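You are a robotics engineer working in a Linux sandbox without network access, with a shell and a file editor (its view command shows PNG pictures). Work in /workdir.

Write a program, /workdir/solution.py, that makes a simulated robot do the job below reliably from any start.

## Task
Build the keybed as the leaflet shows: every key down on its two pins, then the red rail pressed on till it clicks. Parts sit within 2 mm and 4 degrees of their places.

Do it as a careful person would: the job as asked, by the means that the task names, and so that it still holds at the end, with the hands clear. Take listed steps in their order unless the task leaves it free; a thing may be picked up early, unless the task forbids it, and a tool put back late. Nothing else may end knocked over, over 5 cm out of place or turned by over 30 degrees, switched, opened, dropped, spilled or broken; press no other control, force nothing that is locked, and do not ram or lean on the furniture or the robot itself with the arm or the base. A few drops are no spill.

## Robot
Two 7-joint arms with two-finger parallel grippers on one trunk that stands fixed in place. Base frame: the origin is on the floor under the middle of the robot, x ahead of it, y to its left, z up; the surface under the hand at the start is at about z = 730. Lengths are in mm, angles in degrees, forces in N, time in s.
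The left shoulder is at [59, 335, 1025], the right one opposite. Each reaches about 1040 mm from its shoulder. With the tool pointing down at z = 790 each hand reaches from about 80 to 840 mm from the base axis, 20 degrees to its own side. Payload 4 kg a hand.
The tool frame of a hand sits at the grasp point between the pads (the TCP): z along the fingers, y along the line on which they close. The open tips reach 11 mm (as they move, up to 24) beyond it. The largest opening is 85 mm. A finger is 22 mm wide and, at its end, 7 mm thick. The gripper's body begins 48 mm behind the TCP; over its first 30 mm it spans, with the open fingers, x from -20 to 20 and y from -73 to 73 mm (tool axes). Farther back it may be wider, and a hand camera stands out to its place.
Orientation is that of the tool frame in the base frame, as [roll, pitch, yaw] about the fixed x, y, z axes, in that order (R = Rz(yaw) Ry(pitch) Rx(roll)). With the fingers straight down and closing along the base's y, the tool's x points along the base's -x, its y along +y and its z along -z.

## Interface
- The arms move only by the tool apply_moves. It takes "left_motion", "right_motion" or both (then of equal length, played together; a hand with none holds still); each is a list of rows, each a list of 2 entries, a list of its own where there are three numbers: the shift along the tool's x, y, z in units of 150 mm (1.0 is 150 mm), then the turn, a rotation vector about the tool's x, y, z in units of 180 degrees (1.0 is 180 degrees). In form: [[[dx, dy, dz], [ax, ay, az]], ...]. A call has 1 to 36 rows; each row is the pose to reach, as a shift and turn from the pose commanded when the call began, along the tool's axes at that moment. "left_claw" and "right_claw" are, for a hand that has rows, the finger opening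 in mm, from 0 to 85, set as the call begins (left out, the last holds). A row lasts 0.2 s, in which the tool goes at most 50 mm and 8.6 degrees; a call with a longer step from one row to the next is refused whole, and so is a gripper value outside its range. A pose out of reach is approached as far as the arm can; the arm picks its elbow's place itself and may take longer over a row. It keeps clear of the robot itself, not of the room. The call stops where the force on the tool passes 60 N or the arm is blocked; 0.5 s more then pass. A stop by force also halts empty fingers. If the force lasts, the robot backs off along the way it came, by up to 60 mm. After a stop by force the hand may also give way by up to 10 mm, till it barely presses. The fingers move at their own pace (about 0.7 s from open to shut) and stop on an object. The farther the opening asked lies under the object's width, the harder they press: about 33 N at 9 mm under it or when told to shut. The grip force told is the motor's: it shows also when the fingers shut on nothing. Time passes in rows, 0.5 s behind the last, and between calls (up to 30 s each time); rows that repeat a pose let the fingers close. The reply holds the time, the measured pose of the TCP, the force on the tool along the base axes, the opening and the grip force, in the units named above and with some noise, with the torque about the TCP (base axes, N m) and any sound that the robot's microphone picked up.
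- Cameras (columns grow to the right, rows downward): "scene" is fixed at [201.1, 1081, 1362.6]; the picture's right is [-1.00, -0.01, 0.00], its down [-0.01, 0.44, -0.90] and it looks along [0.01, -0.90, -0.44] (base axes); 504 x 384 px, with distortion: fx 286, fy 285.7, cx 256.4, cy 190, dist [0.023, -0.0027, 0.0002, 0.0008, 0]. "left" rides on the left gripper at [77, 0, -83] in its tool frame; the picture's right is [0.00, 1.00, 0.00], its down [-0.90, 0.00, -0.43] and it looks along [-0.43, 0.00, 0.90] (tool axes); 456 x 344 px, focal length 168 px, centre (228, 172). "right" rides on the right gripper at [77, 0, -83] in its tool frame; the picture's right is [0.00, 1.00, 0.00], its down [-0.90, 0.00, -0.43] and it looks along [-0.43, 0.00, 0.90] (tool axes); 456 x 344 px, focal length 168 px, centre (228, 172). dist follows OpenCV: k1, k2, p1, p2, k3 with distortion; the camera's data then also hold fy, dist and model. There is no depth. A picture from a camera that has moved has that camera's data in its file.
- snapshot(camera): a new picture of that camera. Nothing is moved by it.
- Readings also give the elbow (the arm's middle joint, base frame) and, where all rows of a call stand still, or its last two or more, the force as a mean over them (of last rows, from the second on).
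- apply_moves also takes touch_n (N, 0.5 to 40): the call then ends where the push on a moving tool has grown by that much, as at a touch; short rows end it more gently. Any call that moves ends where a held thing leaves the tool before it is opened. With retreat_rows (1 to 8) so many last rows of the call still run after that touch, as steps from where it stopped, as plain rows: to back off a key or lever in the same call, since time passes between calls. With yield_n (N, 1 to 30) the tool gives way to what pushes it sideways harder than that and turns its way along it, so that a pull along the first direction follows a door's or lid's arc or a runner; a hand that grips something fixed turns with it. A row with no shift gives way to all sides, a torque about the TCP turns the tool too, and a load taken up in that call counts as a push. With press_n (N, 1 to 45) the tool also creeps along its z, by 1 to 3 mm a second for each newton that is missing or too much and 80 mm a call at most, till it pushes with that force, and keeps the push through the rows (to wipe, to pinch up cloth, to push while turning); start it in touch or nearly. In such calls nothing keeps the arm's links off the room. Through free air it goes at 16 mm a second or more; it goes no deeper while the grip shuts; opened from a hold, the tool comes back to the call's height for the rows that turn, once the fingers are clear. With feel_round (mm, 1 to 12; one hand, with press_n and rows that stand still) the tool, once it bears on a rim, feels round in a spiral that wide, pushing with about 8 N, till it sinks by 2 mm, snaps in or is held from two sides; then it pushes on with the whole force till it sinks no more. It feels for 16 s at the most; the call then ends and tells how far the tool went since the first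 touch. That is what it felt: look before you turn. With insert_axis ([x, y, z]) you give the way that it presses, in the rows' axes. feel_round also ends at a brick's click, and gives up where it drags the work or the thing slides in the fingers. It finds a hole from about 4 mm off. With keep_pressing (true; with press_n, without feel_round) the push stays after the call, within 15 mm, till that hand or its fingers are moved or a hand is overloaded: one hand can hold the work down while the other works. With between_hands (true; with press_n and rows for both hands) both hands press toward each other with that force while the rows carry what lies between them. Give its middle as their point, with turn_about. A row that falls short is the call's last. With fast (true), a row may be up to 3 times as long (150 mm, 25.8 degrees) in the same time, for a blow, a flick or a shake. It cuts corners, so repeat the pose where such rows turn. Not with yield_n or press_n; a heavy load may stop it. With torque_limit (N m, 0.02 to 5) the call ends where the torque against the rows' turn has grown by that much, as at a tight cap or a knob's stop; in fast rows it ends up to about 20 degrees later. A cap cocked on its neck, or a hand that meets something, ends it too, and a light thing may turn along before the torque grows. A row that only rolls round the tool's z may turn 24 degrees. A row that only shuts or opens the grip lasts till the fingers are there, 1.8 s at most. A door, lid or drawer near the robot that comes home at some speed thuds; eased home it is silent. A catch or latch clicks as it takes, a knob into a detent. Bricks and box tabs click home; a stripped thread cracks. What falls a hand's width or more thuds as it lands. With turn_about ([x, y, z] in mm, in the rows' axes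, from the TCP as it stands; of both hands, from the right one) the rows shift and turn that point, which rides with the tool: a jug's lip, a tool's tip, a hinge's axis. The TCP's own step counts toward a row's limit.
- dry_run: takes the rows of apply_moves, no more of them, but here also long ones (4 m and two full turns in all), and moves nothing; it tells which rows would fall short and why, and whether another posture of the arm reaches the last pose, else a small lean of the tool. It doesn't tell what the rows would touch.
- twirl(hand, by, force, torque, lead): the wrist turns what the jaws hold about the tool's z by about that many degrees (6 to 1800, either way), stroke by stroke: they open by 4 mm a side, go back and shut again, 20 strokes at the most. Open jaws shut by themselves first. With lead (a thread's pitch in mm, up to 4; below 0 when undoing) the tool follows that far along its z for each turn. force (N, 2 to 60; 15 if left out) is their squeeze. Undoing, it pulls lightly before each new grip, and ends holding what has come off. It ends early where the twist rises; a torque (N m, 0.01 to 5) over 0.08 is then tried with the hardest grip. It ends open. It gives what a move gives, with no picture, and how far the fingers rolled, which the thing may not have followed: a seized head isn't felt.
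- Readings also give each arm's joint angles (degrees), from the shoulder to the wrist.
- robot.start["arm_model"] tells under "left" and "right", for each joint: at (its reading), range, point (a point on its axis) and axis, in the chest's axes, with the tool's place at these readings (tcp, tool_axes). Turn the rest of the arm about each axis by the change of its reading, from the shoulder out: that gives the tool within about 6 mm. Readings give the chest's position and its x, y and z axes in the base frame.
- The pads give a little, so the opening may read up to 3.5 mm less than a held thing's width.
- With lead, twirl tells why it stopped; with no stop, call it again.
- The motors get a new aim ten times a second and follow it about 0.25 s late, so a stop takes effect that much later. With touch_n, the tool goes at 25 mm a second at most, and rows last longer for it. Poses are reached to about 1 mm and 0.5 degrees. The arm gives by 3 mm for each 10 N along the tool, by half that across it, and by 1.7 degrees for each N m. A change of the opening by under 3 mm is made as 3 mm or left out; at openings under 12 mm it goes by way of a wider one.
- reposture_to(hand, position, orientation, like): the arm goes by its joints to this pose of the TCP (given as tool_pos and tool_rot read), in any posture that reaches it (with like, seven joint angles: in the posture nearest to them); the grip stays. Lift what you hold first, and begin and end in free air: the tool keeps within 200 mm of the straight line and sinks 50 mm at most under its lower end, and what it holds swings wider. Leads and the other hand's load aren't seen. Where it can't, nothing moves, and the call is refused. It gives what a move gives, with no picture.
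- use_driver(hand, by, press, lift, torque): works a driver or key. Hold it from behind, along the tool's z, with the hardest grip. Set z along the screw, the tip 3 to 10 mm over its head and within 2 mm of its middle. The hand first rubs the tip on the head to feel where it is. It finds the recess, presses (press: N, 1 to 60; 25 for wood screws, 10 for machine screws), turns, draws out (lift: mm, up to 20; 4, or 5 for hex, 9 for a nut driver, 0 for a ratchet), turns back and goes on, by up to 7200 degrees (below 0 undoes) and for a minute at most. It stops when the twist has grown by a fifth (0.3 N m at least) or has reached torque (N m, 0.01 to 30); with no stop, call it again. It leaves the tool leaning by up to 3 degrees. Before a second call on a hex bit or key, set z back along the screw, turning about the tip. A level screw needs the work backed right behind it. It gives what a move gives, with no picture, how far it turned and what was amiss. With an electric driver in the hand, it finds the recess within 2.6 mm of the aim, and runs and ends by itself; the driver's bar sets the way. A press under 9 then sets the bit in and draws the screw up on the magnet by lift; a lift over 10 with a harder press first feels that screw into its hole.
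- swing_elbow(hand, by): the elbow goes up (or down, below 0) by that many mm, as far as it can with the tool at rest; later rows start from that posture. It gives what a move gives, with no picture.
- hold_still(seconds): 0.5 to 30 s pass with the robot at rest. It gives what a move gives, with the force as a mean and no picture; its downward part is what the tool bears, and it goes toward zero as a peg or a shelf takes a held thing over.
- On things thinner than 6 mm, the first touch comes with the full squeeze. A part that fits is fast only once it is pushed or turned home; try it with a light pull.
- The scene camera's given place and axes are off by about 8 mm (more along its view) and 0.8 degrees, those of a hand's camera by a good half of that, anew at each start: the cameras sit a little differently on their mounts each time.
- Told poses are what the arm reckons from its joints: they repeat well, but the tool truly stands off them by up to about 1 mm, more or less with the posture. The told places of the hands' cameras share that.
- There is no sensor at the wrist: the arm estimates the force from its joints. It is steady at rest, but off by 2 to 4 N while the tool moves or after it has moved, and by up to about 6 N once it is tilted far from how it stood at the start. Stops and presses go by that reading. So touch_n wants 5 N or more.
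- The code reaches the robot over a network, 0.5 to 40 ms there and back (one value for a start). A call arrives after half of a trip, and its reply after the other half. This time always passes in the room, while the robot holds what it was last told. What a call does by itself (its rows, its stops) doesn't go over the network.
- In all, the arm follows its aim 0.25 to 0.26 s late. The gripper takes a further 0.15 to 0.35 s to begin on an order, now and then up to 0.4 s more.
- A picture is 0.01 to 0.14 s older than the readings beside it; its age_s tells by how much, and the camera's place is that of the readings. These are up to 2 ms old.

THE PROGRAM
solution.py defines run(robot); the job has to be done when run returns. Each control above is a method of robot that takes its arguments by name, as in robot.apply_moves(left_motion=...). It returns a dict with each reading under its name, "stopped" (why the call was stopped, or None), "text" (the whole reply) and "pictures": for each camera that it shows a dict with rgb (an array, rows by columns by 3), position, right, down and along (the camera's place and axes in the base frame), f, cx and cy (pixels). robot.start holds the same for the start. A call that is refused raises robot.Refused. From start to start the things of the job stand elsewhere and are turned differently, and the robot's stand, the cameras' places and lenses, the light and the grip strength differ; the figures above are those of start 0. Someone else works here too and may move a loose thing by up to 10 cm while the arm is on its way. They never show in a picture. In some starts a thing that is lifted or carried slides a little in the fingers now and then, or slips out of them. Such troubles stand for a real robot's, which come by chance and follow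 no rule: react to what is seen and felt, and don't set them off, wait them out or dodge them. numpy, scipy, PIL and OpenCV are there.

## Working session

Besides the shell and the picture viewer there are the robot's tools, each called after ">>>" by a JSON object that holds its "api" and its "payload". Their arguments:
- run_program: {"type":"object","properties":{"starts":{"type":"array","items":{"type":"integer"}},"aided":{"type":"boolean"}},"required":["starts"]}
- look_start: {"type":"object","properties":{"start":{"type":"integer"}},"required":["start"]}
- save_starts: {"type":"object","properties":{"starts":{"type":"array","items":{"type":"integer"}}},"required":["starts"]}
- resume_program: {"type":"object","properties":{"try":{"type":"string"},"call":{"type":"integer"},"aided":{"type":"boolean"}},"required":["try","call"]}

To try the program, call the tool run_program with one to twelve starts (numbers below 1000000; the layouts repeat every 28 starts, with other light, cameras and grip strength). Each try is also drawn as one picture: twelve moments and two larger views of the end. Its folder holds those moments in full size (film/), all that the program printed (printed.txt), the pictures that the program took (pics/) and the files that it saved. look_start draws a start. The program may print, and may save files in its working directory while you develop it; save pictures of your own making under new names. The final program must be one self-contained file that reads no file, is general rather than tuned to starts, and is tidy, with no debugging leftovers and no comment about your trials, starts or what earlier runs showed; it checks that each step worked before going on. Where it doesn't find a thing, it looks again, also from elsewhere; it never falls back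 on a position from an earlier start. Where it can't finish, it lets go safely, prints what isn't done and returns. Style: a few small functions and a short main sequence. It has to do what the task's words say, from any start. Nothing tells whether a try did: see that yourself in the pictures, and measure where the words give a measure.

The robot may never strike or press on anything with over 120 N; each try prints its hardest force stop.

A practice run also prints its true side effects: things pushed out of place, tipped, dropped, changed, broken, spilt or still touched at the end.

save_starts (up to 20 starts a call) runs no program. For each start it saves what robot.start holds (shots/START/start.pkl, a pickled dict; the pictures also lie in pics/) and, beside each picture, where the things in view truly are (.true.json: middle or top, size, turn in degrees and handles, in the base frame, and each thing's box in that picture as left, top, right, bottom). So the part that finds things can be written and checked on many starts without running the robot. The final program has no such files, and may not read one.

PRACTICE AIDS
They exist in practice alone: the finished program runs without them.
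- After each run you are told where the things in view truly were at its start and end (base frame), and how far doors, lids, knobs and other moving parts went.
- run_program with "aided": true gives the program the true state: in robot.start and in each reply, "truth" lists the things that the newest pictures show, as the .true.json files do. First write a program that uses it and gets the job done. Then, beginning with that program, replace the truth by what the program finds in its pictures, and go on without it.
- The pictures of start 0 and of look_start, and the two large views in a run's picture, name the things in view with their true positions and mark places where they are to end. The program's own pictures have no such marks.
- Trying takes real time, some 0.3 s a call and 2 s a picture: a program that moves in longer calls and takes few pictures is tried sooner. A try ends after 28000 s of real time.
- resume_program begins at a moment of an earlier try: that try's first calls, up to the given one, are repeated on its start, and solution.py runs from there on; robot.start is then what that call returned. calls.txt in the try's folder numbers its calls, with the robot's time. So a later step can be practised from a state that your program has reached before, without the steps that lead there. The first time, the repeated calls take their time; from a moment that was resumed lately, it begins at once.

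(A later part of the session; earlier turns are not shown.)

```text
truly, at the end (base frame, mm): keybed frame middle [695.0, -186.0, 747.0], turned -93.0 degrees; low c piano key middle [702.0, -104.0, 751.0], turned -93.0 degrees; black piano key middle [726.0, -114.0, 757.0], turned -93.0 degrees; d piano key middle [701.0, -127.0, 751.0], turned -93.0 degrees; black piano key middle [724.0, -143.0, 757.0], turned -92.0 degrees; e piano key middle [700.0, -151.0, 751.0], turned -92.0 degrees; f piano key middle [699.0, -175.0, 751.0], turned -93.0 degrees; black piano key middle [722.0, -211.0, 757.0], turned -93.0 degrees; g piano key middle [698.0, -197.0, 751.0], turned -93.0 degrees; black piano key middle [722.0, -183.0, 757.0], turned -93.0 degrees; a piano key middle [697.0, -221.0, 751.0], turned -92.0 degrees; black piano key middle [720.0, -237.0, 757.0], turned -93.0 degrees; b piano key middle [696.0, -244.0, 751.0], turned -92.0 degrees; high c piano key middle [695.0, -268.0, 751.0], turned -93.0 degrees; key rail middle [759.0, -188.0, 763.0], turned 87.0 degrees; model hip block middle [515.0, 390.0, 742.0], turned -78.0 degrees
truly, parts that move: brown mailer left inner wall turns from 90 (shut) to 0 (open) degrees: -0 at the start, -0 to -0 on the way, -0 at the end; brown mailer left outer wall turns from 90 (shut) to 0 (open) degrees: -0 at the start, -0 to -0 on the way, -0 at the end; brown mailer left wall top turns from 90 (shut) to 0 (open) degrees: -0 at the start, -0 to -0 on the way, -0 at the end; brown mailer left lid wing turns from 90 (shut) to 0 (open) degrees: 0 at the start, 0 to 0 on the way, 0 at the end

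start 511: the program ran to its end; ended at 1050 s after 491 calls; force stops 0; side effects: none; picture: runs/035_start511/film.png
truly, at the start (base frame, mm): keybed frame middle [687.0, -48.0, 747.0], turned -83.0 degrees; low c piano key middle [499.0, -58.0, 738.0], turned 88.0 degrees; black piano key middle [446.0, 279.0, 744.0], turned 23.0 degrees; d piano key middle [588.0, 125.0, 738.0], turned -101.0 degrees; black piano key middle [467.0, -306.0, 744.0], turned 113.0 degrees; e piano key middle [639.0, -292.0, 738.0], turned 107.0 degrees; f piano key middle [511.0, -156.0, 738.0], turned 90.0 degrees; black piano key middle [780.0, 145.0, 744.0], turned -160.0 degrees; g piano key middle [589.0, -214.0, 738.0], turned 77.0 degrees; black piano key middle [456.0, 164.0, 744.0], turned 97.0 degrees; a piano key middle [546.0, 249.0, 738.0], turned 168.0 degrees; black piano key middle [700.0, 239.0, 744.0], turned -98.0 degrees; b piano key middle [510.0, -114.0, 738.0], turned -91.0 degrees; high c piano key middle [741.0, 292.0, 738.0], turned 95.0 degrees; key rail middle [762.0, -349.0, 739.0], turned 104.0 degrees; claw arm middle [505.0, 401.0, 759.0], turned -75.0 degrees
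truly, at the end (base frame, mm): keybed frame middle [687.0, -48.0, 747.0], turned -83.0 degrees; low c piano key middle [680.0, 34.0, 751.0], turned -83.0 degrees; black piano key middle [714.0, -42.0, 757.0], turned -83.0 degrees; d piano key middle [683.0, 11.0, 751.0], turned -83.0 degrees; black piano key middle [709.0, 0.0, 757.0], turned -83.0 degrees; e piano key middle [686.0, -13.0, 751.0], turned -83.0 degrees; f piano key middle [689.0, -36.0, 751.0], turned -83.0 degrees; black piano key middle [718.0, -68.0, 757.0], turned -83.0 degrees; g piano key middle [691.0, -59.0, 751.0], turned -83.0 degrees; black piano key middle [706.0, 28.0, 757.0], turned -83.0 degrees; a piano key middle [694.0, -83.0, 751.0], turned -83.0 degrees; black piano key middle [721.0, -95.0, 757.0], turned -83.0 degrees; b piano key middle [697.0, -106.0, 751.0], turned -83.0 degrees; high c piano key middle [700.0, -129.0, 751.0], turned -83.0 degrees; key rail middle [751.0, -41.0, 763.0], turned -83.0 degrees; brown mailer left front ear middle [475.0, -474.0, 731.0], turned to -0.0 degrees (shut 90.0, open 0.0)
truly, parts that move: brown mailer left front ear turns from 90 (shut) to 0 (open) degrees: -0 at the start, -0 to -0 on the way, -0 at the end; brown mailer left inner wall turns from 90 (shut) to 0 (open) degrees: -0 at the start, -0 to -0 on the way, -0 at the end; brown mailer left back ear turns from 90 (shut) to 0 (open) degrees: 0 at the start, 0 to 0 on the way, 0 at the end; brown mailer left lid wing turns from 90 (shut) to 0 (open) degrees: 0 at the start, 0 to 0 on the way, 0 at the end; brown mailer front wall turns from 90 (shut) to 0 (open) degrees: 0 at the start, 0 to 0 on the way, 0 at the end; brown mailer left outer wall turns from 90 (shut) to 0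 (open) degrees: -0 at the start, -0 to -0 on the way, -0 at the end; brown mailer left wall top turns from 90 (shut) to 0 (open) degrees: -0 at the start, -0 to -0 on the way, -0 at the end
Trying again: the C4 key is not where it was
Trying again: the left arm did not arrive: stopped in row 5 (left hand): the held thing left the tool; the commanded pose is now the measured one

start 515: the program ran to its end; ended at 722 s after 352 calls; force stops 0; side effects: none; picture: runs/035_start515/film.png
truly, at the start (base frame, mm): keybed frame middle [711.0, -4.0, 747.0], turned -93.0 degrees; low c piano key middle [490.0, -47.0, 738.0], turned -91.0 degrees; black piano key middle [719.0, 170.0, 744.0], turned -57.0 degrees; d piano key middle [641.0, 238.0, 738.0], turned 11.0 degrees; black piano key middle [658.0, -183.0, 744.0], turned -50.0 degrees; e piano key middle [486.0, -169.0, 738.0], turned -89.0 degrees; f piano key middle [486.0, -273.0, 738.0], turned -84.0 degrees; black piano key middle [515.0, 312.0, 744.0], turned -12.0 degrees; g piano key middle [509.0, -212.0, 738.0], turned -93.0 degrees; black piano key middle [505.0, 236.0, 744.0], turned 87.0 degrees; a piano key middle [487.0, 177.0, 738.0], turned -71.0 degrees; black piano key middle [858.0, 253.0, 744.0], turned -78.0 degrees; b piano key middle [539.0, -101.0, 738.0], turned -103.0 degrees; high c piano key middle [506.0, 65.0, 738.0], turned 69.0 degrees; key rail middle [677.0, -310.0, 739.0], turned 154.0 degrees; brown mailer left inner wall middle [545.0, -400.0, 731.0], turned to -0.0 degrees (shut 90.0, open 0.0)
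truly, at the end (base frame, mm): keybed frame middle [676.0, 16.0, 747.0], turned -90.0 degrees; low c piano key middle [680.0, 98.0, 751.0], turned -90.0 degrees; black piano key middle [704.0, 19.0, 757.0], turned -90.0 degrees; d piano key middle [680.0, 74.0, 751.0], turned -90.0 degrees; black piano key middle [704.0, -8.0, 757.0], turned -90.0 degrees; e piano key middle [680.0, 51.0, 751.0], turned -90.0 degrees; f piano key middle [679.0, 27.0, 751.0], turned -90.0 degrees; black piano key middle [704.0, 89.0, 757.0], turned -91.0 degrees; g piano key middle [680.0, 4.0, 751.0], turned -90.0 degrees; black piano key middle [703.0, 60.0, 757.0], turned -90.0 degrees; a piano key middle [679.0, -20.0, 751.0], turned -90.0 degrees; black piano key middle [703.0, -35.0, 757.0], turned -90.0 degrees; b piano key middle [678.0, -42.0, 751.0], turned -90.0 degrees; high c piano key middle [679.0, -66.0, 751.0], turned -90.0 degrees; key rail middle [740.0, 16.0, 763.0], turned -90.0 degrees; brown mailer left front ear middle [475.0, -474.0, 731.0], turned to -0.0 degrees (shut 90.0, open 0.0)
truly, parts that move: brown mailer left inner wall turns from 90 (shut) to 0 (open) degrees: -0 at the start, -0 to -0 on the way, -0 at the end; brown mailer left front ear turns from 90 (shut) to 0 (open) degrees: -0 at the start, -0 to -0 on the way, -0 at the end; brown mailer left lid wing turns from 90 (shut) to 0 (open) degrees: 0 at the start, 0 to 0 on the way, 0 at the end; brown mailer left wall top turns from 90 (shut) to 0 (open) degrees: -0 at the start, -0 to -0 on the way, -0 at the end; brown mailer front wall turns from 90 (shut) to 0 (open) degrees: 0 at the start, 0 to 0 on the way, 0 at the end

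start 516: the program ran to its end; ended at 951 s after 462 calls; force stops 0; side effects: none; picture: runs/035_start516/film.png
truly, at the start (base frame, mm): keybed frame middle [659.0, -163.0, 747.0], turned -98.0 degrees; low c piano key middle [453.0, -189.0, 738.0], turned -89.0 degrees; black piano key middle [524.0, 148.0, 744.0], turned -49.0 degrees; d piano key middle [514.0, 21.0, 738.0], turned -101.0 degrees; black piano key middle [488.0, -392.0, 744.0], turned 146.0 degrees; e piano key middle [467.0, -251.0, 738.0], turned -104.0 degrees; f piano key middle [439.0, -108.0, 738.0], turned -68.0 degrees; black piano key middle [640.0, 212.0, 744.0], turned 100.0 degrees; g piano key middle [602.0, -324.0, 738.0], turned 86.0 degrees; black piano key middle [657.0, 25.0, 744.0], turned -107.0 degrees; a piano key middle [474.0, 82.0, 738.0], turned 97.0 degrees; black piano key middle [755.0, 147.0, 744.0], turned -72.0 degrees; b piano key middle [365.0, -312.0, 738.0], turned 177.0 degrees; high c piano key middle [469.0, -38.0, 738.0], turned -90.0 degrees; key rail middle [657.0, -428.0, 739.0], turned -149.0 degrees; bent model leg middle [566.0, 285.0, 769.0], turned -70.0 degrees
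truly, at the end (base frame, mm): keybed frame middle [659.0, -163.0, 747.0], turned -98.0 degrees; low c piano key middle [675.0, -82.0, 751.0], turned -99.0 degrees; d piano key middle [671.0, -105.0, 751.0], turned -98.0 degrees; e piano key middle [668.0, -128.0, 751.0], turned -98.0 degrees; f piano key middle [664.0, -152.0, 751.0], turned -98.0 degrees; black piano key middle [679.0, -216.0, 757.0], turned -98.0 degrees; g piano key middle [661.0, -174.0, 751.0], turned -98.0 degrees; a piano key middle [658.0, -198.0, 751.0], turned -98.0 degrees; b piano key middle [654.0, -221.0, 751.0], turned -98.0 degrees; high c piano key middle [651.0, -245.0, 751.0], turned -98.0 degrees; key rail middle [723.0, -172.0, 763.0], turned 82.0 degrees; model hip block middle [465.0, 440.0, 742.0], turned -78.0 degrees; brown mailer left front ear middle [425.0, -574.0, 731.0], turned to -0.0 degrees (shut 90.0, open 0.0); brown mailer left inner wall middle [495.0, -500.0, 731.0], turned to -0.0 degrees (shut 90.0, open 0.0); brown mailer left wall top middle [495.0, -530.0, 731.0], turned to -0.0 degrees (shut 90.0, open 0.0); brown mailer left outer wall middle [495.0, -561.0, 731.0], turned to -0.0 degrees (shut 90.0, open 0.0)
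truly, parts that move: brown mailer left inner wall turns from 90 (shut) to 0 (open) degrees: -0 at the start, -0 to -0 on the way, -0 at the end; brown mailer left lid wing turns from 90 (shut) to 0 (open) degrees: 0 at the start, 0 to 0 on the way, 0 at the end; brown mailer left front ear turns from 90 (shut) to 0 (open) degrees: -0 at the start, -0 to -0 on the way, -0 at the end; brown mailer left wall top turns from 90 (shut) to 0 (open) degrees: -0 at the start, -0 to -0 on the way, -0 at the end; brown mailer left outer wall turns from 90 (shut) to 0 (open) degrees: -0 at the start, -0 to -0 on the way, -0 at the end; brown mailer left back ear turns from 90 (shut) to 0 (open) degrees: 0 at the start, 0 to 0 on the way, 0 at the end; brown mailer tuck flap turns from 90 (shut) to 0 (open) degrees: -0 at the start, -0 to -0 on the way, -0 at the end
Trying again: the frame is not where it was
Trying again: the right arm did not arrive: stopped in row 9 (right hand): the held thing left the tool; the commanded pose is now the measured one

start 519: the program ran to its end; ended at 818 s after 388 calls; force stops 0; side effects: none; picture: runs/035_start519/film.png
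truly, at the start (base frame, mm): keybed frame middle [693.0, -117.0, 747.0], turned 90.0 degrees; low c piano key middle [509.0, -60.0, 738.0], turned -91.0 degrees; black piano key middle [603.0, 193.0, 744.0], turned -68.0 degrees; d piano key middle [675.0, 139.0, 738.0], turned -91.0 degrees; black piano key middle [537.0, -316.0, 744.0], turned -86.0 degrees; e piano key middle [509.0, -160.0, 738.0], turned -87.0 degrees; f piano key middle [525.0, 6.0, 738.0], turned -83.0 degrees; black piano key middle [675.0, 251.0, 744.0], turned -78.0 degrees; g piano key middle [492.0, -236.0, 738.0], turned -87.0 degrees; black piano key middle [707.0, 59.0, 744.0], turned -108.0 degrees; a piano key middle [587.0, 302.0, 738.0], turned -92.0 degrees; black piano key middle [744.0, 181.0, 744.0], turned -82.0 degrees; b piano key middle [510.0, -102.0, 738.0], turned -89.0 degrees; high c piano key middle [490.0, 63.0, 738.0], turned -100.0 degrees; key rail middle [716.0, -350.0, 739.0], turned -52.0 degrees; brown mailer left inner wall middle [545.0, -400.0, 731.0], turned to -0.0 degrees (shut 90.0, open 0.0)
truly, at the end (base frame, mm): keybed frame middle [693.0, -117.0, 747.0], turned 90.0 degrees; black piano key middle [665.0, -67.0, 757.0], turned 90.0 degrees; high c piano key middle [690.0, -35.0, 751.0], turned 90.0 degrees; key rail middle [629.0, -117.0, 763.0], turned 90.0 degrees; brown mailer left front ear middle [475.0, -474.0, 731.0], turned to -0.0 degrees (shut 90.0, open 0.0); brown mailer front wall middle [474.0, -565.0, 731.0], turned to 0.0 degrees (shut 90.0, open 0.0); claw arm middle [505.0, 401.0, 759.0], turned -75.0 degrees; model hip block middle [515.0, 540.0, 742.0], turned -78.0 degrees; brown mailer left outer wall middle [545.0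, -461.0, 731.0], turned to -0.0 degrees (shut 90.0, open 0.0); brown mailer left wall top middle [545.0, -430.0, 731.0], turned to -0.0 degrees (shut 90.0, open 0.0); brown mailer right front ear middle [475.0, -656.0, 731.0], turned to -0.0 degrees (shut 90.0, open 0.0); brown mailer left inner wall middle [545.0, -400.0, 731.0], turned to -0.0 degrees (shut 90.0, open 0.0); brown mailer middle [545.0, -565.0, 731.0], turned -90.0 degrees; bent model leg middle [616.0, 385.0, 769.0], turned -70.0 degrees; brown mailer left back ear middle [615.0, -474.0, 731.0], turned to 0.0 degrees (shut 90.0, open 0.0); brown mailer right outer wall middle [545.0, -668.0, 731.0], turned to -0.0 degrees (shut 90.0, open 0.0)
truly, parts that move: brown mailer left inner wall turns from 90 (shut) to 0 (open) degrees: -0 at the start, -0 to -0 on the way, -0 at the end; brown mailer left front ear turns from 90 (shut) to 0 (open) degrees: -0 at the start, -0 to -0 on the way, -0 at the end; brown mailer left lid wing turns from 90 (shut) to 0 (open) degrees: 0 at the start, 0 to 0 on the way, 0 at the end; brown mailer left back ear turns from 90 (shut) to 0 (open) degrees: 0 at the start, 0 to 0 on the way, 0 at the end; brown mailer left outer wall turns from 90 (shut) to 0 (open) degrees: -0 at the start, -0 to -0 on the way, -0 at the end; brown mailer left wall top turns from 90 (shut) to 0 (open) degrees: -0 at the start, -0 to -0 on the way, -0 at the end; brown mailer front wall turns from 90 (shut) to 0 (open) degrees: 0 at the start, 0 to 0 on the way, 0 at the end; brown mailer right front ear turns from 90 (shut) to 0 (open) degrees: -0 at the start, -0 to -0 on the way, -0 at the end

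start 523: the program ran to its end; ended at 912 s after 433 calls; force stops 0; side effects: none; picture: runs/035_start523/film.png
truly, at the start (base frame, mm): keybed frame middle [671.0, -102.0, 747.0], turned -76.0 degrees; low c piano key middle [462.0, -105.0, 738.0], turned -86.0 degrees; black piano key middle [458.0, 256.0, 744.0], turned -46.0 degrees; d piano key middle [444.0, 59.0, 738.0], turned -76.0 degrees; black piano key middle [368.0, -347.0, 744.0], turned 11.0 degrees; e piano key middle [459.0, -229.0, 738.0], turned 88.0 degrees; f piano key middle [450.0, -53.0, 738.0], turned -88.0 degrees; black piano key middle [670.0, 214.0, 744.0], turned 173.0 degrees; g piano key middle [484.0, -378.0, 738.0], turned 120.0 degrees; black piano key middle [769.0, 129.0, 744.0], turned -6.0 degrees; a piano key middle [467.0, 168.0, 738.0], turned 93.0 degrees; black piano key middle [693.0, 77.0, 744.0], turned 73.0 degrees; b piano key middle [459.0, -164.0, 738.0], turned -82.0 degrees; high c piano key middle [452.0, 2.0, 738.0], turned -92.0 degrees; key rail middle [649.0, -379.0, 739.0], turned 55.0 degrees; bent model leg middle [566.0, 335.0, 769.0], turned -70.0 degrees
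truly, at the end (base frame, mm): keybed frame middle [670.0, -102.0, 747.0], turned -75.0 degrees; low c piano key middle [652.0, -22.0, 751.0], turned -76.0 degrees; black piano key middle [679.0, -25.0, 757.0], turned -75.0 degrees; d piano key middle [658.0, -45.0, 751.0], turned -75.0 degrees; black piano key middle [696.0, -92.0, 757.0], turned -75.0 degrees; e piano key middle [664.0, -67.0, 751.0], turned -75.0 degrees; f piano key middle [671.0, -90.0, 751.0], turned -75.0 degrees; black piano key middle [686.0, -52.0, 757.0], turned -76.0 degrees; g piano key middle [676.0, -112.0, 751.0], turned -76.0 degrees; black piano key middle [709.0, -144.0, 757.0], turned -75.0 degrees; a piano key middle [682.0, -135.0, 751.0], turned -76.0 degrees; black piano key middle [703.0, -118.0, 757.0], turned -76.0 degrees; b piano key middle [687.0, -158.0, 751.0], turned -75.0 degrees; high c piano key middle [694.0, -181.0, 751.0], turned -75.0 degrees; key rail middle [732.0, -86.0, 763.0], turned -75.0 degrees; brown mailer left front ear middle [425.0, -524.0, 731.0], turned to -0.0 degrees (shut 90.0, open 0.0)
truly, parts that move: brown mailer left front ear turns from 90 (shut) to 0 (open) degrees: -0 at the start, -0 to -0 on the way, -0 at the end; brown mailer left inner wall turns from 90 (shut) to 0 (open) degrees: -0 at the start, -0 to -0 on the way, -0 at the end; brown mailer left lid wing turns from 90 (shut) to 0 (open) degrees: 0 at the start, 0 to 0 on the way, 0 at the end; brown mailer left outer wall turns from 90 (shut) to 0 (open) degrees: -0 at the start, -0 to -0 on the way, -0 at the end; brown mailer left wall top turns from 90 (shut) to 0 (open) degrees: -0 at the start, -0 to -0 on the way, -0 at the end; brown mailer front wall turns from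 90 (shut) to 0 (open) degrees: 0 at the start, 0 to 0 on the way, 0 at the end; brown mailer left back ear turns from 90 (shut) to 0 (open) degrees: 0 at the start, 0 to 0 on the way, 0 at the end
Trying again: the E key is not where it was

start 524: the program ran to its end; ended at 1275 s after 604 calls; force stops 0; side effects: none; picture: runs/035_start524/film.png
truly, at the start (base frame, mm): keybed frame middle [693.0, -35.0, 747.0], turned -88.0 degrees; low c piano key middle [521.0, -55.0, 738.0], turned -91.0 degrees; black piano key middle [692.0, 236.0, 744.0], turned 107.0 degrees; d piano key middle [505.0, 162.0, 738.0], turned -95.0 degrees; black piano key middle [645.0, -268.0, 744.0], turned 165.0 degrees; e piano key middle [418.0, -279.0, 738.0], turned 3.0 degrees; f piano key middle [497.0, 8.0, 738.0], turned -87.0 degrees; black piano key middle [694.0, 148.0, 744.0], turned -72.0 degrees; g piano key middle [539.0, -244.0, 738.0], turned -128.0 degrees; black piano key middle [609.0, 153.0, 744.0], turned -19.0 degrees; a piano key middle [454.0, 277.0, 738.0], turned 24.0 degrees; black piano key middle [614.0, 255.0, 744.0], turned -165.0 degrees; b piano key middle [505.0, -136.0, 738.0], turned -84.0 degrees; high c piano key middle [515.0, 57.0, 738.0], turned -88.0 degrees; key rail middle [734.0, -304.0, 739.0], turned 86.0 degrees; claw arm middle [505.0, 401.0, 759.0], turned -75.0 degrees
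truly, at the end (base frame, mm): keybed frame middle [678.0, -39.0, 747.0], turned -90.0 degrees; low c piano key middle [680.0, 44.0, 751.0], turned -90.0 degrees; black piano key middle [705.0, -89.0, 757.0], turned -90.0 degrees; d piano key middle [680.0, 20.0, 751.0], turned -90.0 degrees; black piano key middle [706.0, -36.0, 757.0], turned -90.0 degrees; e piano key middle [681.0, -3.0, 751.0], turned -90.0 degrees; f piano key middle [681.0, -27.0, 751.0], turned -90.0 degrees; black piano key middle [706.0, 34.0, 757.0], turned -90.0 degrees; g piano key middle [681.0, -51.0, 751.0], turned -90.0 degrees; black piano key middle [705.0, 5.0, 757.0], turned -90.0 degrees; a piano key middle [681.0, -74.0, 751.0], turned -90.0 degrees; black piano key middle [705.0, -63.0, 757.0], turned -90.0 degrees; b piano key middle [681.0, -98.0, 751.0], turned -90.0 degrees; high c piano key middle [681.0, -121.0, 751.0], turned -90.0 degrees; key rail middle [742.0, -39.0, 763.0], turned 90.0 degrees; brown mailer left front ear middle [475.0, -474.0, 731.0], turned to -0.0 degrees (shut 90.0, open 0.0)
truly, parts that move: brown mailer left front ear turns from 90 (shut) to 0 (open) degrees: -0 at the start, -0 to -0 on the way, -0 at the end; brown mailer left inner wall turns from 90 (shut) to 0 (open) degrees: -0 at the start, -0 to -0 on the way, -0 at the end; brown mailer left lid wing turns from 90 (shut) to 0 (open) degrees: 0 at the start, 0 to 0 on the way, 0 at the end; brown mailer left outer wall turns from 90 (shut) to 0 (open) degrees: -0 at the start, -0 to -0 on the way, -0 at the end; brown mailer front wall turns from 90 (shut) to 0 (open) degrees: 0 at the start, 0 to 0 on the way, 0 at the end; brown mailer left wall top turns from 90 (shut) to 0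 (open) degrees: -0 at the start, -0 to -0 on the way, -0 at the end; brown mailer tuck flap turns from 90 (shut) to 0 (open) degrees: -0 at the start, -0 to -0 on the way, -0 at the end
Trying again: the frame is not where it was
Trying again: the frame is not where it was
Trying again: the frame is not where it was
Trying again: the frame is not where it was

start 526: the program ran to its end; ended at 832 s after 397 calls; force stops 0; side effects: none; picture: runs/035_start526/film.png
truly, at the start (base frame, mm): keybed frame middle [721.0, -158.0, 747.0], turned -80.0 degrees; low c piano key middle [528.0, -168.0, 738.0], turned -95.0 degrees; black piano key middle [769.0, 95.0, 744.0], turned -116.0 degrees; d piano key middle [519.0, -59.0, 738.0], turned -84.0 degrees; black piano key middle [445.0, -388.0, 744.0], turned -110.0 degrees; e piano key middle [477.0, -327.0, 738.0], turned 78.0 degrees; f piano key middle [662.0, -332.0, 738.0], turned -107.0 degrees; black piano key middle [675.0, 4.0, 744.0], turned 75.0 degrees; g piano key middle [415.0, -135.0, 738.0], turned 2.0 degrees; black piano key middle [540.0, 157.0, 744.0], turned -7.0 degrees; a piano key middle [589.0, 68.0, 738.0], turned -100.0 degrees; black piano key middle [473.0, 73.0, 744.0], turned -22.0 degrees; b piano key middle [665.0, -509.0, 738.0], turned 111.0 degrees; high c piano key middle [535.0, -116.0, 738.0], turned -90.0 degrees; key rail middle [618.0, -426.0, 739.0], turned 5.0 degrees; bent model leg middle [616.0, 235.0, 769.0], turned -70.0 degrees
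truly, at the end (base frame, mm): keybed frame middle [682.0, -97.0, 747.0], turned -80.0 degrees; low c piano key middle [671.0, -15.0, 751.0], turned -80.0 degrees; black piano key middle [717.0, -142.0, 757.0], turned -81.0 degrees; d piano key middle [675.0, -38.0, 751.0], turned -80.0 degrees; black piano key middle [713.0, -116.0, 757.0], turned -81.0 degrees; e piano key middle [679.0, -61.0, 751.0], turned -80.0 degrees; f piano key middle [683.0, -84.0, 751.0], turned -81.0 degrees; black piano key middle [701.0, -49.0, 757.0], turned -81.0 degrees; g piano key middle [687.0, -108.0, 751.0], turned -81.0 degrees; black piano key middle [708.0, -89.0, 757.0], turned -80.0 degrees; a piano key middle [690.0, -131.0, 751.0], turned -80.0 degrees; black piano key middle [697.0, -20.0, 757.0], turned -80.0 degrees; b piano key middle [694.0, -154.0, 751.0], turned -80.0 degrees; high c piano key middle [698.0, -177.0, 751.0], turned -81.0 degrees; key rail middle [745.0, -86.0, 763.0], turned -80.0 degrees; brown mailer left front ear middle [475.0, -624.0, 731.0], turned to -0.0 degrees (shut 90.0, open 0.0)
truly, parts that move: brown mailer left inner wall turns from 90 (shut) to 0 (open) degrees: -0 at the start, -0 to -0 on the way, -0 at the end; brown mailer left lid wing turns from 90 (shut) to 0 (open) degrees: 0 at the start, 0 to 0 on the way, 0 at the end; brown mailer left wall top turns from 90 (shut) to 0 (open) degrees: -0 at the start, -0 to -0 on the way, -0 at the end; brown mailer left outer wall turns from 90 (shut) to 0 (open) degrees: -0 at the start, -0 to -0 on the way, -0 at the end; brown mailer left front ear turns from 90 (shut) to 0 (open) degrees: -0 at the start, -0 to -0 on the way, -0 at the end; brown mailer front wall turns from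 90 (shut) to 0 (open) degrees: 0 at the start, 0 to 0 on the way, 0 at the end; brown mailer back wall turns from 90 (shut) to 0 (open) degrees: -0 at the start, -0 to -0 on the way, -0 at the end

start 529: the program ran to its end; ended at 699 s after 338 calls; force stops 0; side effects: none; picture: runs/035_start529/film.png
truly, at the start (base frame, mm): keybed frame middle [623.0, -81.0, 747.0], turned -89.0 degrees; low c piano key middle [444.0, -153.0, 738.0], turned -88.0 degrees; black piano key middle [575.0, 262.0, 744.0], turned 88.0 degrees; d piano key middle [451.0, 43.0, 738.0], turned -85.0 degrees; black piano key middle [394.0, -406.0, 744.0], turned 172.0 degrees; e piano key middle [459.0, -196.0, 738.0], turned -87.0 degrees; f piano key middle [440.0, -69.0, 738.0], turned -85.0 degrees; black piano key middle [633.0, 116.0, 744.0], turned 8.0 degrees; g piano key middle [519.0, -264.0, 738.0], turned -106.0 degrees; black piano key middle [427.0, 192.0, 744.0], turned -87.0 degrees; a piano key middle [461.0, 123.0, 738.0], turned -88.0 degrees; black piano key middle [714.0, 149.0, 744.0], turned -53.0 degrees; b piano key middle [489.0, -380.0, 738.0], turned -69.0 degrees; high c piano key middle [448.0, -1.0, 738.0], turned -88.0 degrees; key rail middle [688.0, -358.0, 739.0], turned 60.0 degrees; brown mailer left inner wall middle [495.0, -450.0, 731.0], turned to -0.0 degrees (shut 90.0, open 0.0)
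truly, at the end (base frame, mm): keybed frame middle [623.0, -81.0, 747.0], turned -89.0 degrees; low c piano key middle [626.0, 2.0, 751.0], turned -89.0 degrees; black piano key middle [650.0, -36.0, 757.0], turned -89.0 degrees; d piano key middle [625.0, -21.0, 751.0], turned -89.0 degrees; black piano key middle [651.0, -103.0, 757.0], turned -89.0 degrees; e piano key middle [626.0, -45.0, 751.0], turned -89.0 degrees; f piano key middle [626.0, -69.0, 751.0], turned -89.0 degrees; black piano key middle [651.0, -130.0, 757.0], turned -89.0 degrees; g piano key middle [627.0, -92.0, 751.0], turned -89.0 degrees; black piano key middle [650.0, -7.0, 757.0], turned -89.0 degrees; a piano key middle [627.0, -116.0, 751.0], turned -89.0 degrees; black piano key middle [650.0, -77.0, 757.0], turned -89.0 degrees; b piano key middle [628.0, -139.0, 751.0], turned -89.0 degrees; high c piano key middle [628.0, -163.0, 751.0], turned -89.0 degrees; key rail middle [687.0, -80.0, 763.0], turned 91.0 degrees; brown mailer left front ear middle [425.0, -524.0, 731.0], turned to -0.0 degrees (shut 90.0, open 0.0)
truly, parts that move: brown mailer left inner wall turns from 90 (shut) to 0 (open) degrees: -0 at the start, -0 to -0 on the way, -0 at the end; brown mailer left front ear turns from 90 (shut) to 0 (open) degrees: -0 at the start, -0 to -0 on the way, -0 at the end; brown mailer left lid wing turns from 90 (shut) to 0 (open) degrees: 0 at the start, 0 to 0 on the way, 0 at the end; brown mailer left wall top turns from 90 (shut) to 0 (open) degrees: -0 at the start, -0 to -0 on the way, -0 at the end; brown mailer left outer wall turns from 90 (shut) to 0 (open) degrees: -0 at the start, -0 to -0 on the way, -0 at the end
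```

```bash
cd /workdir; ls; wc -l src/*.py; for s in 504 516 524; do echo == $s; grep -B6 "MISHAP the frame" runs/035_start$s/log.txt | cut -c1-220; done
```

```text
a.txt
a0.txt
a1.txt
build.sh
cases
cases.py
cs.py
dbg.py
ed.py
exp
final.py
fitframe.py
fitkeys.py
fr0.pkl
fr1.pkl
framefit.pkl
geo.py
harness.py
id0.pkl
id1.pkl
keyfit.pkl
lay.py
lg.sh
lib0.py
m283.png
m283b.png
mk283.py
mkres.py
mont.py
old
ortho.py
pads.pkl
pics
rect.py
rect2.py
rh.sh
rp.py
runs
s431.pkl
shots
solution.py
src
start0
stats.py
summ.py
t1.py
t10.py
t11.py
t12.py
t13.py
t14.py
t15.py
t16.py
t17.py
t18.py
t19.py
t2.py
t20.py
t21.py
t22.py
t23.py
t24.py
t25.py
t26.py
t27.py
t28.py
t29.py
t3.py
t30.py
t31.py
t32.py
t33.py
t34.py
t35.py
t36.py
t37.py
t38.py
t39.py
t4.py
t40.py
t41.py
t42.py
t43.py
t44.py
t45.py
t46.py
t47.py
t48.py
t49.py
t5.py
t50.py
t51.py
t52.py
t53.py
t54.py
t6.py
t7.py
t8.py
t9.py
up.py
v
   49 src/a_base.py
  151 src/b_shapes.py
  364 src/c_vision.py
   39 src/collect.py
  143 src/d_arm.py
  198 src/e_plan.py
  334 src/f_job.py
    1 src/stub.py
   53 src/y_drop.py
   44 src/y_drop1.py
   25 src/y_hook.py
  127 src/z_debug.py
 1528 total
== 504
[147]   follow left [483.7, -73.6, 762.0, 179.7, 5.0, -0.0] {'touch_n': 8} err [0.4, 0.3, -0.3, -0.1, -0.2, -0.1] stop  F [-0.2, 0.9, -0.3] open 23.1 
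[148]   follow left [483.7, -73.6, 762.0, 179.7, 5.0, -0.0] {'left_claw': 0.0} err [0.4, 0.3, -0.2, -0.1, -0.2, -0.1] stop  F [-0.2, 0.8, -0.3] open 12.9 
[150]   follow left [655.2, 38.3, 809.8, 3.4, 4.8, -0.0] {} err [0.2, -0.8, 0.5, -0.1, 0.2, 0.2] stop  F [-0.4, 0.0, 0.7] open 12.9 
[151]   refine view 46 frame moved [0.1, 0.4, -0.1, -0.1, -0.0, 0.0] at [655.6, 8.1, 729.9, 3.4, -0.0, 0.0] support 0.62
[151]   refine view 46 frame moved [0.1, 0.4, -0.1, -0.1, -0.0, 0.0] at [655.6, 8.1, 729.9, 3.4, -0.0, 0.0] support 0.62
[151]   refine view 46 frame moved [0.5, 0.4, -0.1, 0.0, -0.0, 0.0] at [655.7, 8.0, 729.8, 3.4, -0.0, 0.0] support 0.66
[151] MISHAP the frame is not where it was
--
[209]   follow left [542.9, -38.2, 762.0, 100.1, 5.0, 0.0] {'touch_n': 8} err [0.1, 0.1, 0.5, -0.1, -0.2, 0.1] stop  F [-1.2, 0.1, 0.5] open 23.1 
[210]   follow left [542.9, -38.2, 762.0, 100.1, 5.0, 0.0] {'left_claw': 0.0} err [0.1, 0.1, 0.5, -0.1, -0.2, 0.1] stop  F [-1.4, 0.3, 0.4] open 12.9 
[211]   follow left [668.4, 39.4, 810.6, 3.5, 4.8, 0.0] {} err [-0.3, 0.4, -0.0, 0.2, -0.0, 0.2] stop  F [-1.0, 0.6, 0.9] open 12.9 
[212]   refine view 68 frame moved [0.2, -0.1, -0.1, -0.0, -0.0, 0.0] at [655.4, 7.9, 729.9, 3.5, -0.0, 0.0] support 0.61
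[212]   refine view 68 frame moved [0.2, -0.1, -0.1, -0.0, -0.0, 0.0] at [655.4, 7.9, 729.9, 3.5, -0.0, 0.0] support 0.61
[212]   refine view 68 frame moved [0.5, 0.5, -0.1, 0.0, -0.0, 0.0] at [655.4, 7.9, 729.7, 3.5, -0.0, 0.0] support 0.65
[212] MISHAP the frame is not where it was
== 516
[75]   follow right [513.0, 20.9, 761.1, -11.3, 0.0, 0.0] {'touch_n': 8} err [0.2, 0.4, -0.0, -0.1, 0.1, -0.1] stop  F [1.4, -1.3, 1.3] open 22.8 
[76]   follow right [513.0, 20.9, 761.1, -11.3, 0.0, 0.0] {'right_claw': 0.0} err [0.2, 0.4, 0.1, -0.1, 0.1, -0.1] stop  F [1.4, -1.3, 1.3] open 12.9 
[77]   follow right [671.0, -106.4, 809.2, -8.1, 0.1, -0.0] {} err [0.0, 0.1, 1.2, -0.2, 0.2, -0.3] stop  F [0.2, 0.3, 1.0] open 12.9 
[78]   refine view 23 frame moved [-0.4, 0.9, 0.1, -0.1, 0.0, -0.0] at [659.2, -163.2, 730.1, -8.2, 0.0, -0.0] support 0.58
[78]   refine view 23 frame moved [-0.4, 0.9, 0.1, -0.1, 0.0, -0.0] at [659.2, -163.2, 730.1, -8.2, 0.0, -0.0] support 0.58
[78]   refine view 23 frame moved [0.4, 0.5, 0.1, -0.0, 0.0, -0.0] at [659.2, -163.2, 730.2, -8.2, 0.0, -0.0] support 0.63
[78] MISHAP the frame is not where it was
== 524
[93]   follow right [498.8, 161.7, 763.1, -5.3, 15.0, 0.0] {'touch_n': 8} err [-0.2, -0.1, 0.1, -0.3, -0.3, 0.1] stop  F [-1.3, 0.9, 2.7] open 22.9 
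[94]   follow right [498.8, 161.7, 763.1, -5.3, 15.0, 0.0] {'right_claw': 0.0} err [-0.3, -0.0, 0.2, -0.3, -0.2, 0.1] stop  F [-1.1, 1.0, 2.7] open 12.9 
[95]   follow right [674.6, 21.0, 811.2, 0.3, 14.8, 0.0] {} err [-0.3, -0.4, -0.3, -0.2, -0.3, 0.0] stop  F [-1.0, -0.8, 1.3] open 12.9 
[96]   refine view 25 frame moved [-0.3, -0.9, -0.1, -0.0, -0.0, 0.0] at [678.0, -38.6, 729.9, 0.3, -0.0, 0.0] support 0.66
[96]   refine view 25 frame moved [-0.3, -0.9, -0.1, -0.0, -0.0, 0.0] at [678.0, -38.7, 729.9, 0.3, -0.0, 0.0] support 0.65
[96]   refine view 25 frame moved [0.6, 0.5, -0.1, 0.0, -0.0, 0.0] at [678.1, -38.7, 729.7, 0.3, -0.0, 0.0] support 0.71
[96] MISHAP the frame is not where it was
--
[153]   follow right [520.9, -49.5, 763.1, -180.3, 15.0, 0.0] {'touch_n': 8} err [0.3, 0.4, 0.2, 0.1, 0.2, 0.0] stop  F [-1.0, 0.7, 0.8] open 22.9 
[154]   follow right [520.9, -49.5, 763.1, -180.3, 15.0, 0.0] {'right_claw': 0.0} err [0.3, 0.5, 0.3, 0.1, 0.2, 0.0] stop  F [-1.0, 0.7, 0.6] open 12.9 
[156]   follow right [675.1, 20.3, 811.1, 0.2, 15.2, -0.0] {} err [-0.4, 0.7, -0.3, -0.1, -0.1, -0.1] stop  F [-0.5, -0.5, 0.1] open 12.9 
[157]   refine view 47 frame moved [-0.2, -0.2, -0.1, 0.1, -0.0, 0.0] at [678.0, -38.7, 729.9, 0.3, -0.0, 0.0] support 0.65
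[157]   refine view 47 frame moved [-0.2, -0.2, -0.1, 0.1, -0.0, 0.0] at [678.0, -38.7, 729.9, 0.3, -0.0, 0.0] support 0.65
[157]   refine view 47 frame moved [0.6, 0.5, -0.1, 0.0, -0.0, 0.0] at [678.0, -38.6, 729.8, 0.3, -0.0, 0.0] support 0.7
[157] MISHAP the frame is not where it was
--
[258]   follow right [492.8, 12.2, 766.8, 2.6, 10.0, 0.0] {'touch_n': 8} err [0.1, -0.2, -0.4, -0.1, 0.1, -0.0] stop  F [-0.5, 0.2, 1.9] open 22.6 
[259]   follow right [492.8, 12.2, 766.8, 2.6, 10.0, 0.0] {'right_claw': 0.0} err [0.2, -0.2, -0.4, -0.1, 0.1, -0.0] stop  F [-0.8, 0.0, 1.8] open 11.8 
[260]   follow right [677.0, -22.3, 814.4, 0.4, 10.1, 0.0] {} err [0.3, -0.3, -0.4, 0.2, 0.1, 0.0] stop  F [-0.9, 0.4, 0.3] open 11.8 
[261]   refine view 73 frame moved [0.1, 0.2, -0.1, -0.1, -0.0, 0.0] at [677.9, -38.9, 729.9, 0.3, -0.0, 0.0] support 0.63
[261]   refine view 73 frame moved [0.1, 0.2, -0.1, -0.1, -0.0, 0.0] at [677.9, -38.9, 729.9, 0.3, -0.0, 0.0] support 0.64
[261]   refine view 73 frame moved [0.5, 0.5, -0.1, 0.0, -0.0, 0.0] at [678.0, -38.8, 729.7, 0.3, -0.0, 0.0] support 0.68
[261] MISHAP the frame is not where it was
--
[318]   follow right [532.9, -70.5, 767.3, -120.4, 15.0, 0.0] {'touch_n': 8} err [0.2, 0.2, -0.3, 0.1, -0.2, 0.0] stop  F [-1.1, 0.2, 3.2] open 21.8 
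[319]   follow right [532.9, -70.5, 767.3, -120.4, 15.0, 0.0] {'right_claw': 0.0} err [0.2, 0.1, -0.2, 0.1, -0.2, 0.0] stop  F [-1.2, 0.1, 3.3] open 11.8 
[321]   follow right [703.4, -21.6, 814.7, 0.2, 14.8, -0.0] {} err [-0.0, -0.3, 0.6, -0.1, 0.1, -0.1] stop  F [-1.7, -1.7, 0.7] open 11.8 
[322]   refine view 95 frame moved [-0.4, -0.4, -0.2, 0.2, -0.0, 0.0] at [677.9, -38.9, 729.8, 0.4, -0.0, 0.0] support 0.64
[322]   refine view 95 frame moved [-0.4, -0.4, -0.2, 0.2, -0.0, 0.0] at [677.9, -38.9, 729.8, 0.4, -0.0, 0.0] support 0.64
[322]   refine view 95 frame moved [0.6, 0.5, -0.1, -0.0, 0.0, 0.0] at [678.0, -38.9, 729.7, 0.4, -0.0, 0.0] support 0.68
[322] MISHAP the frame is not where it was
```

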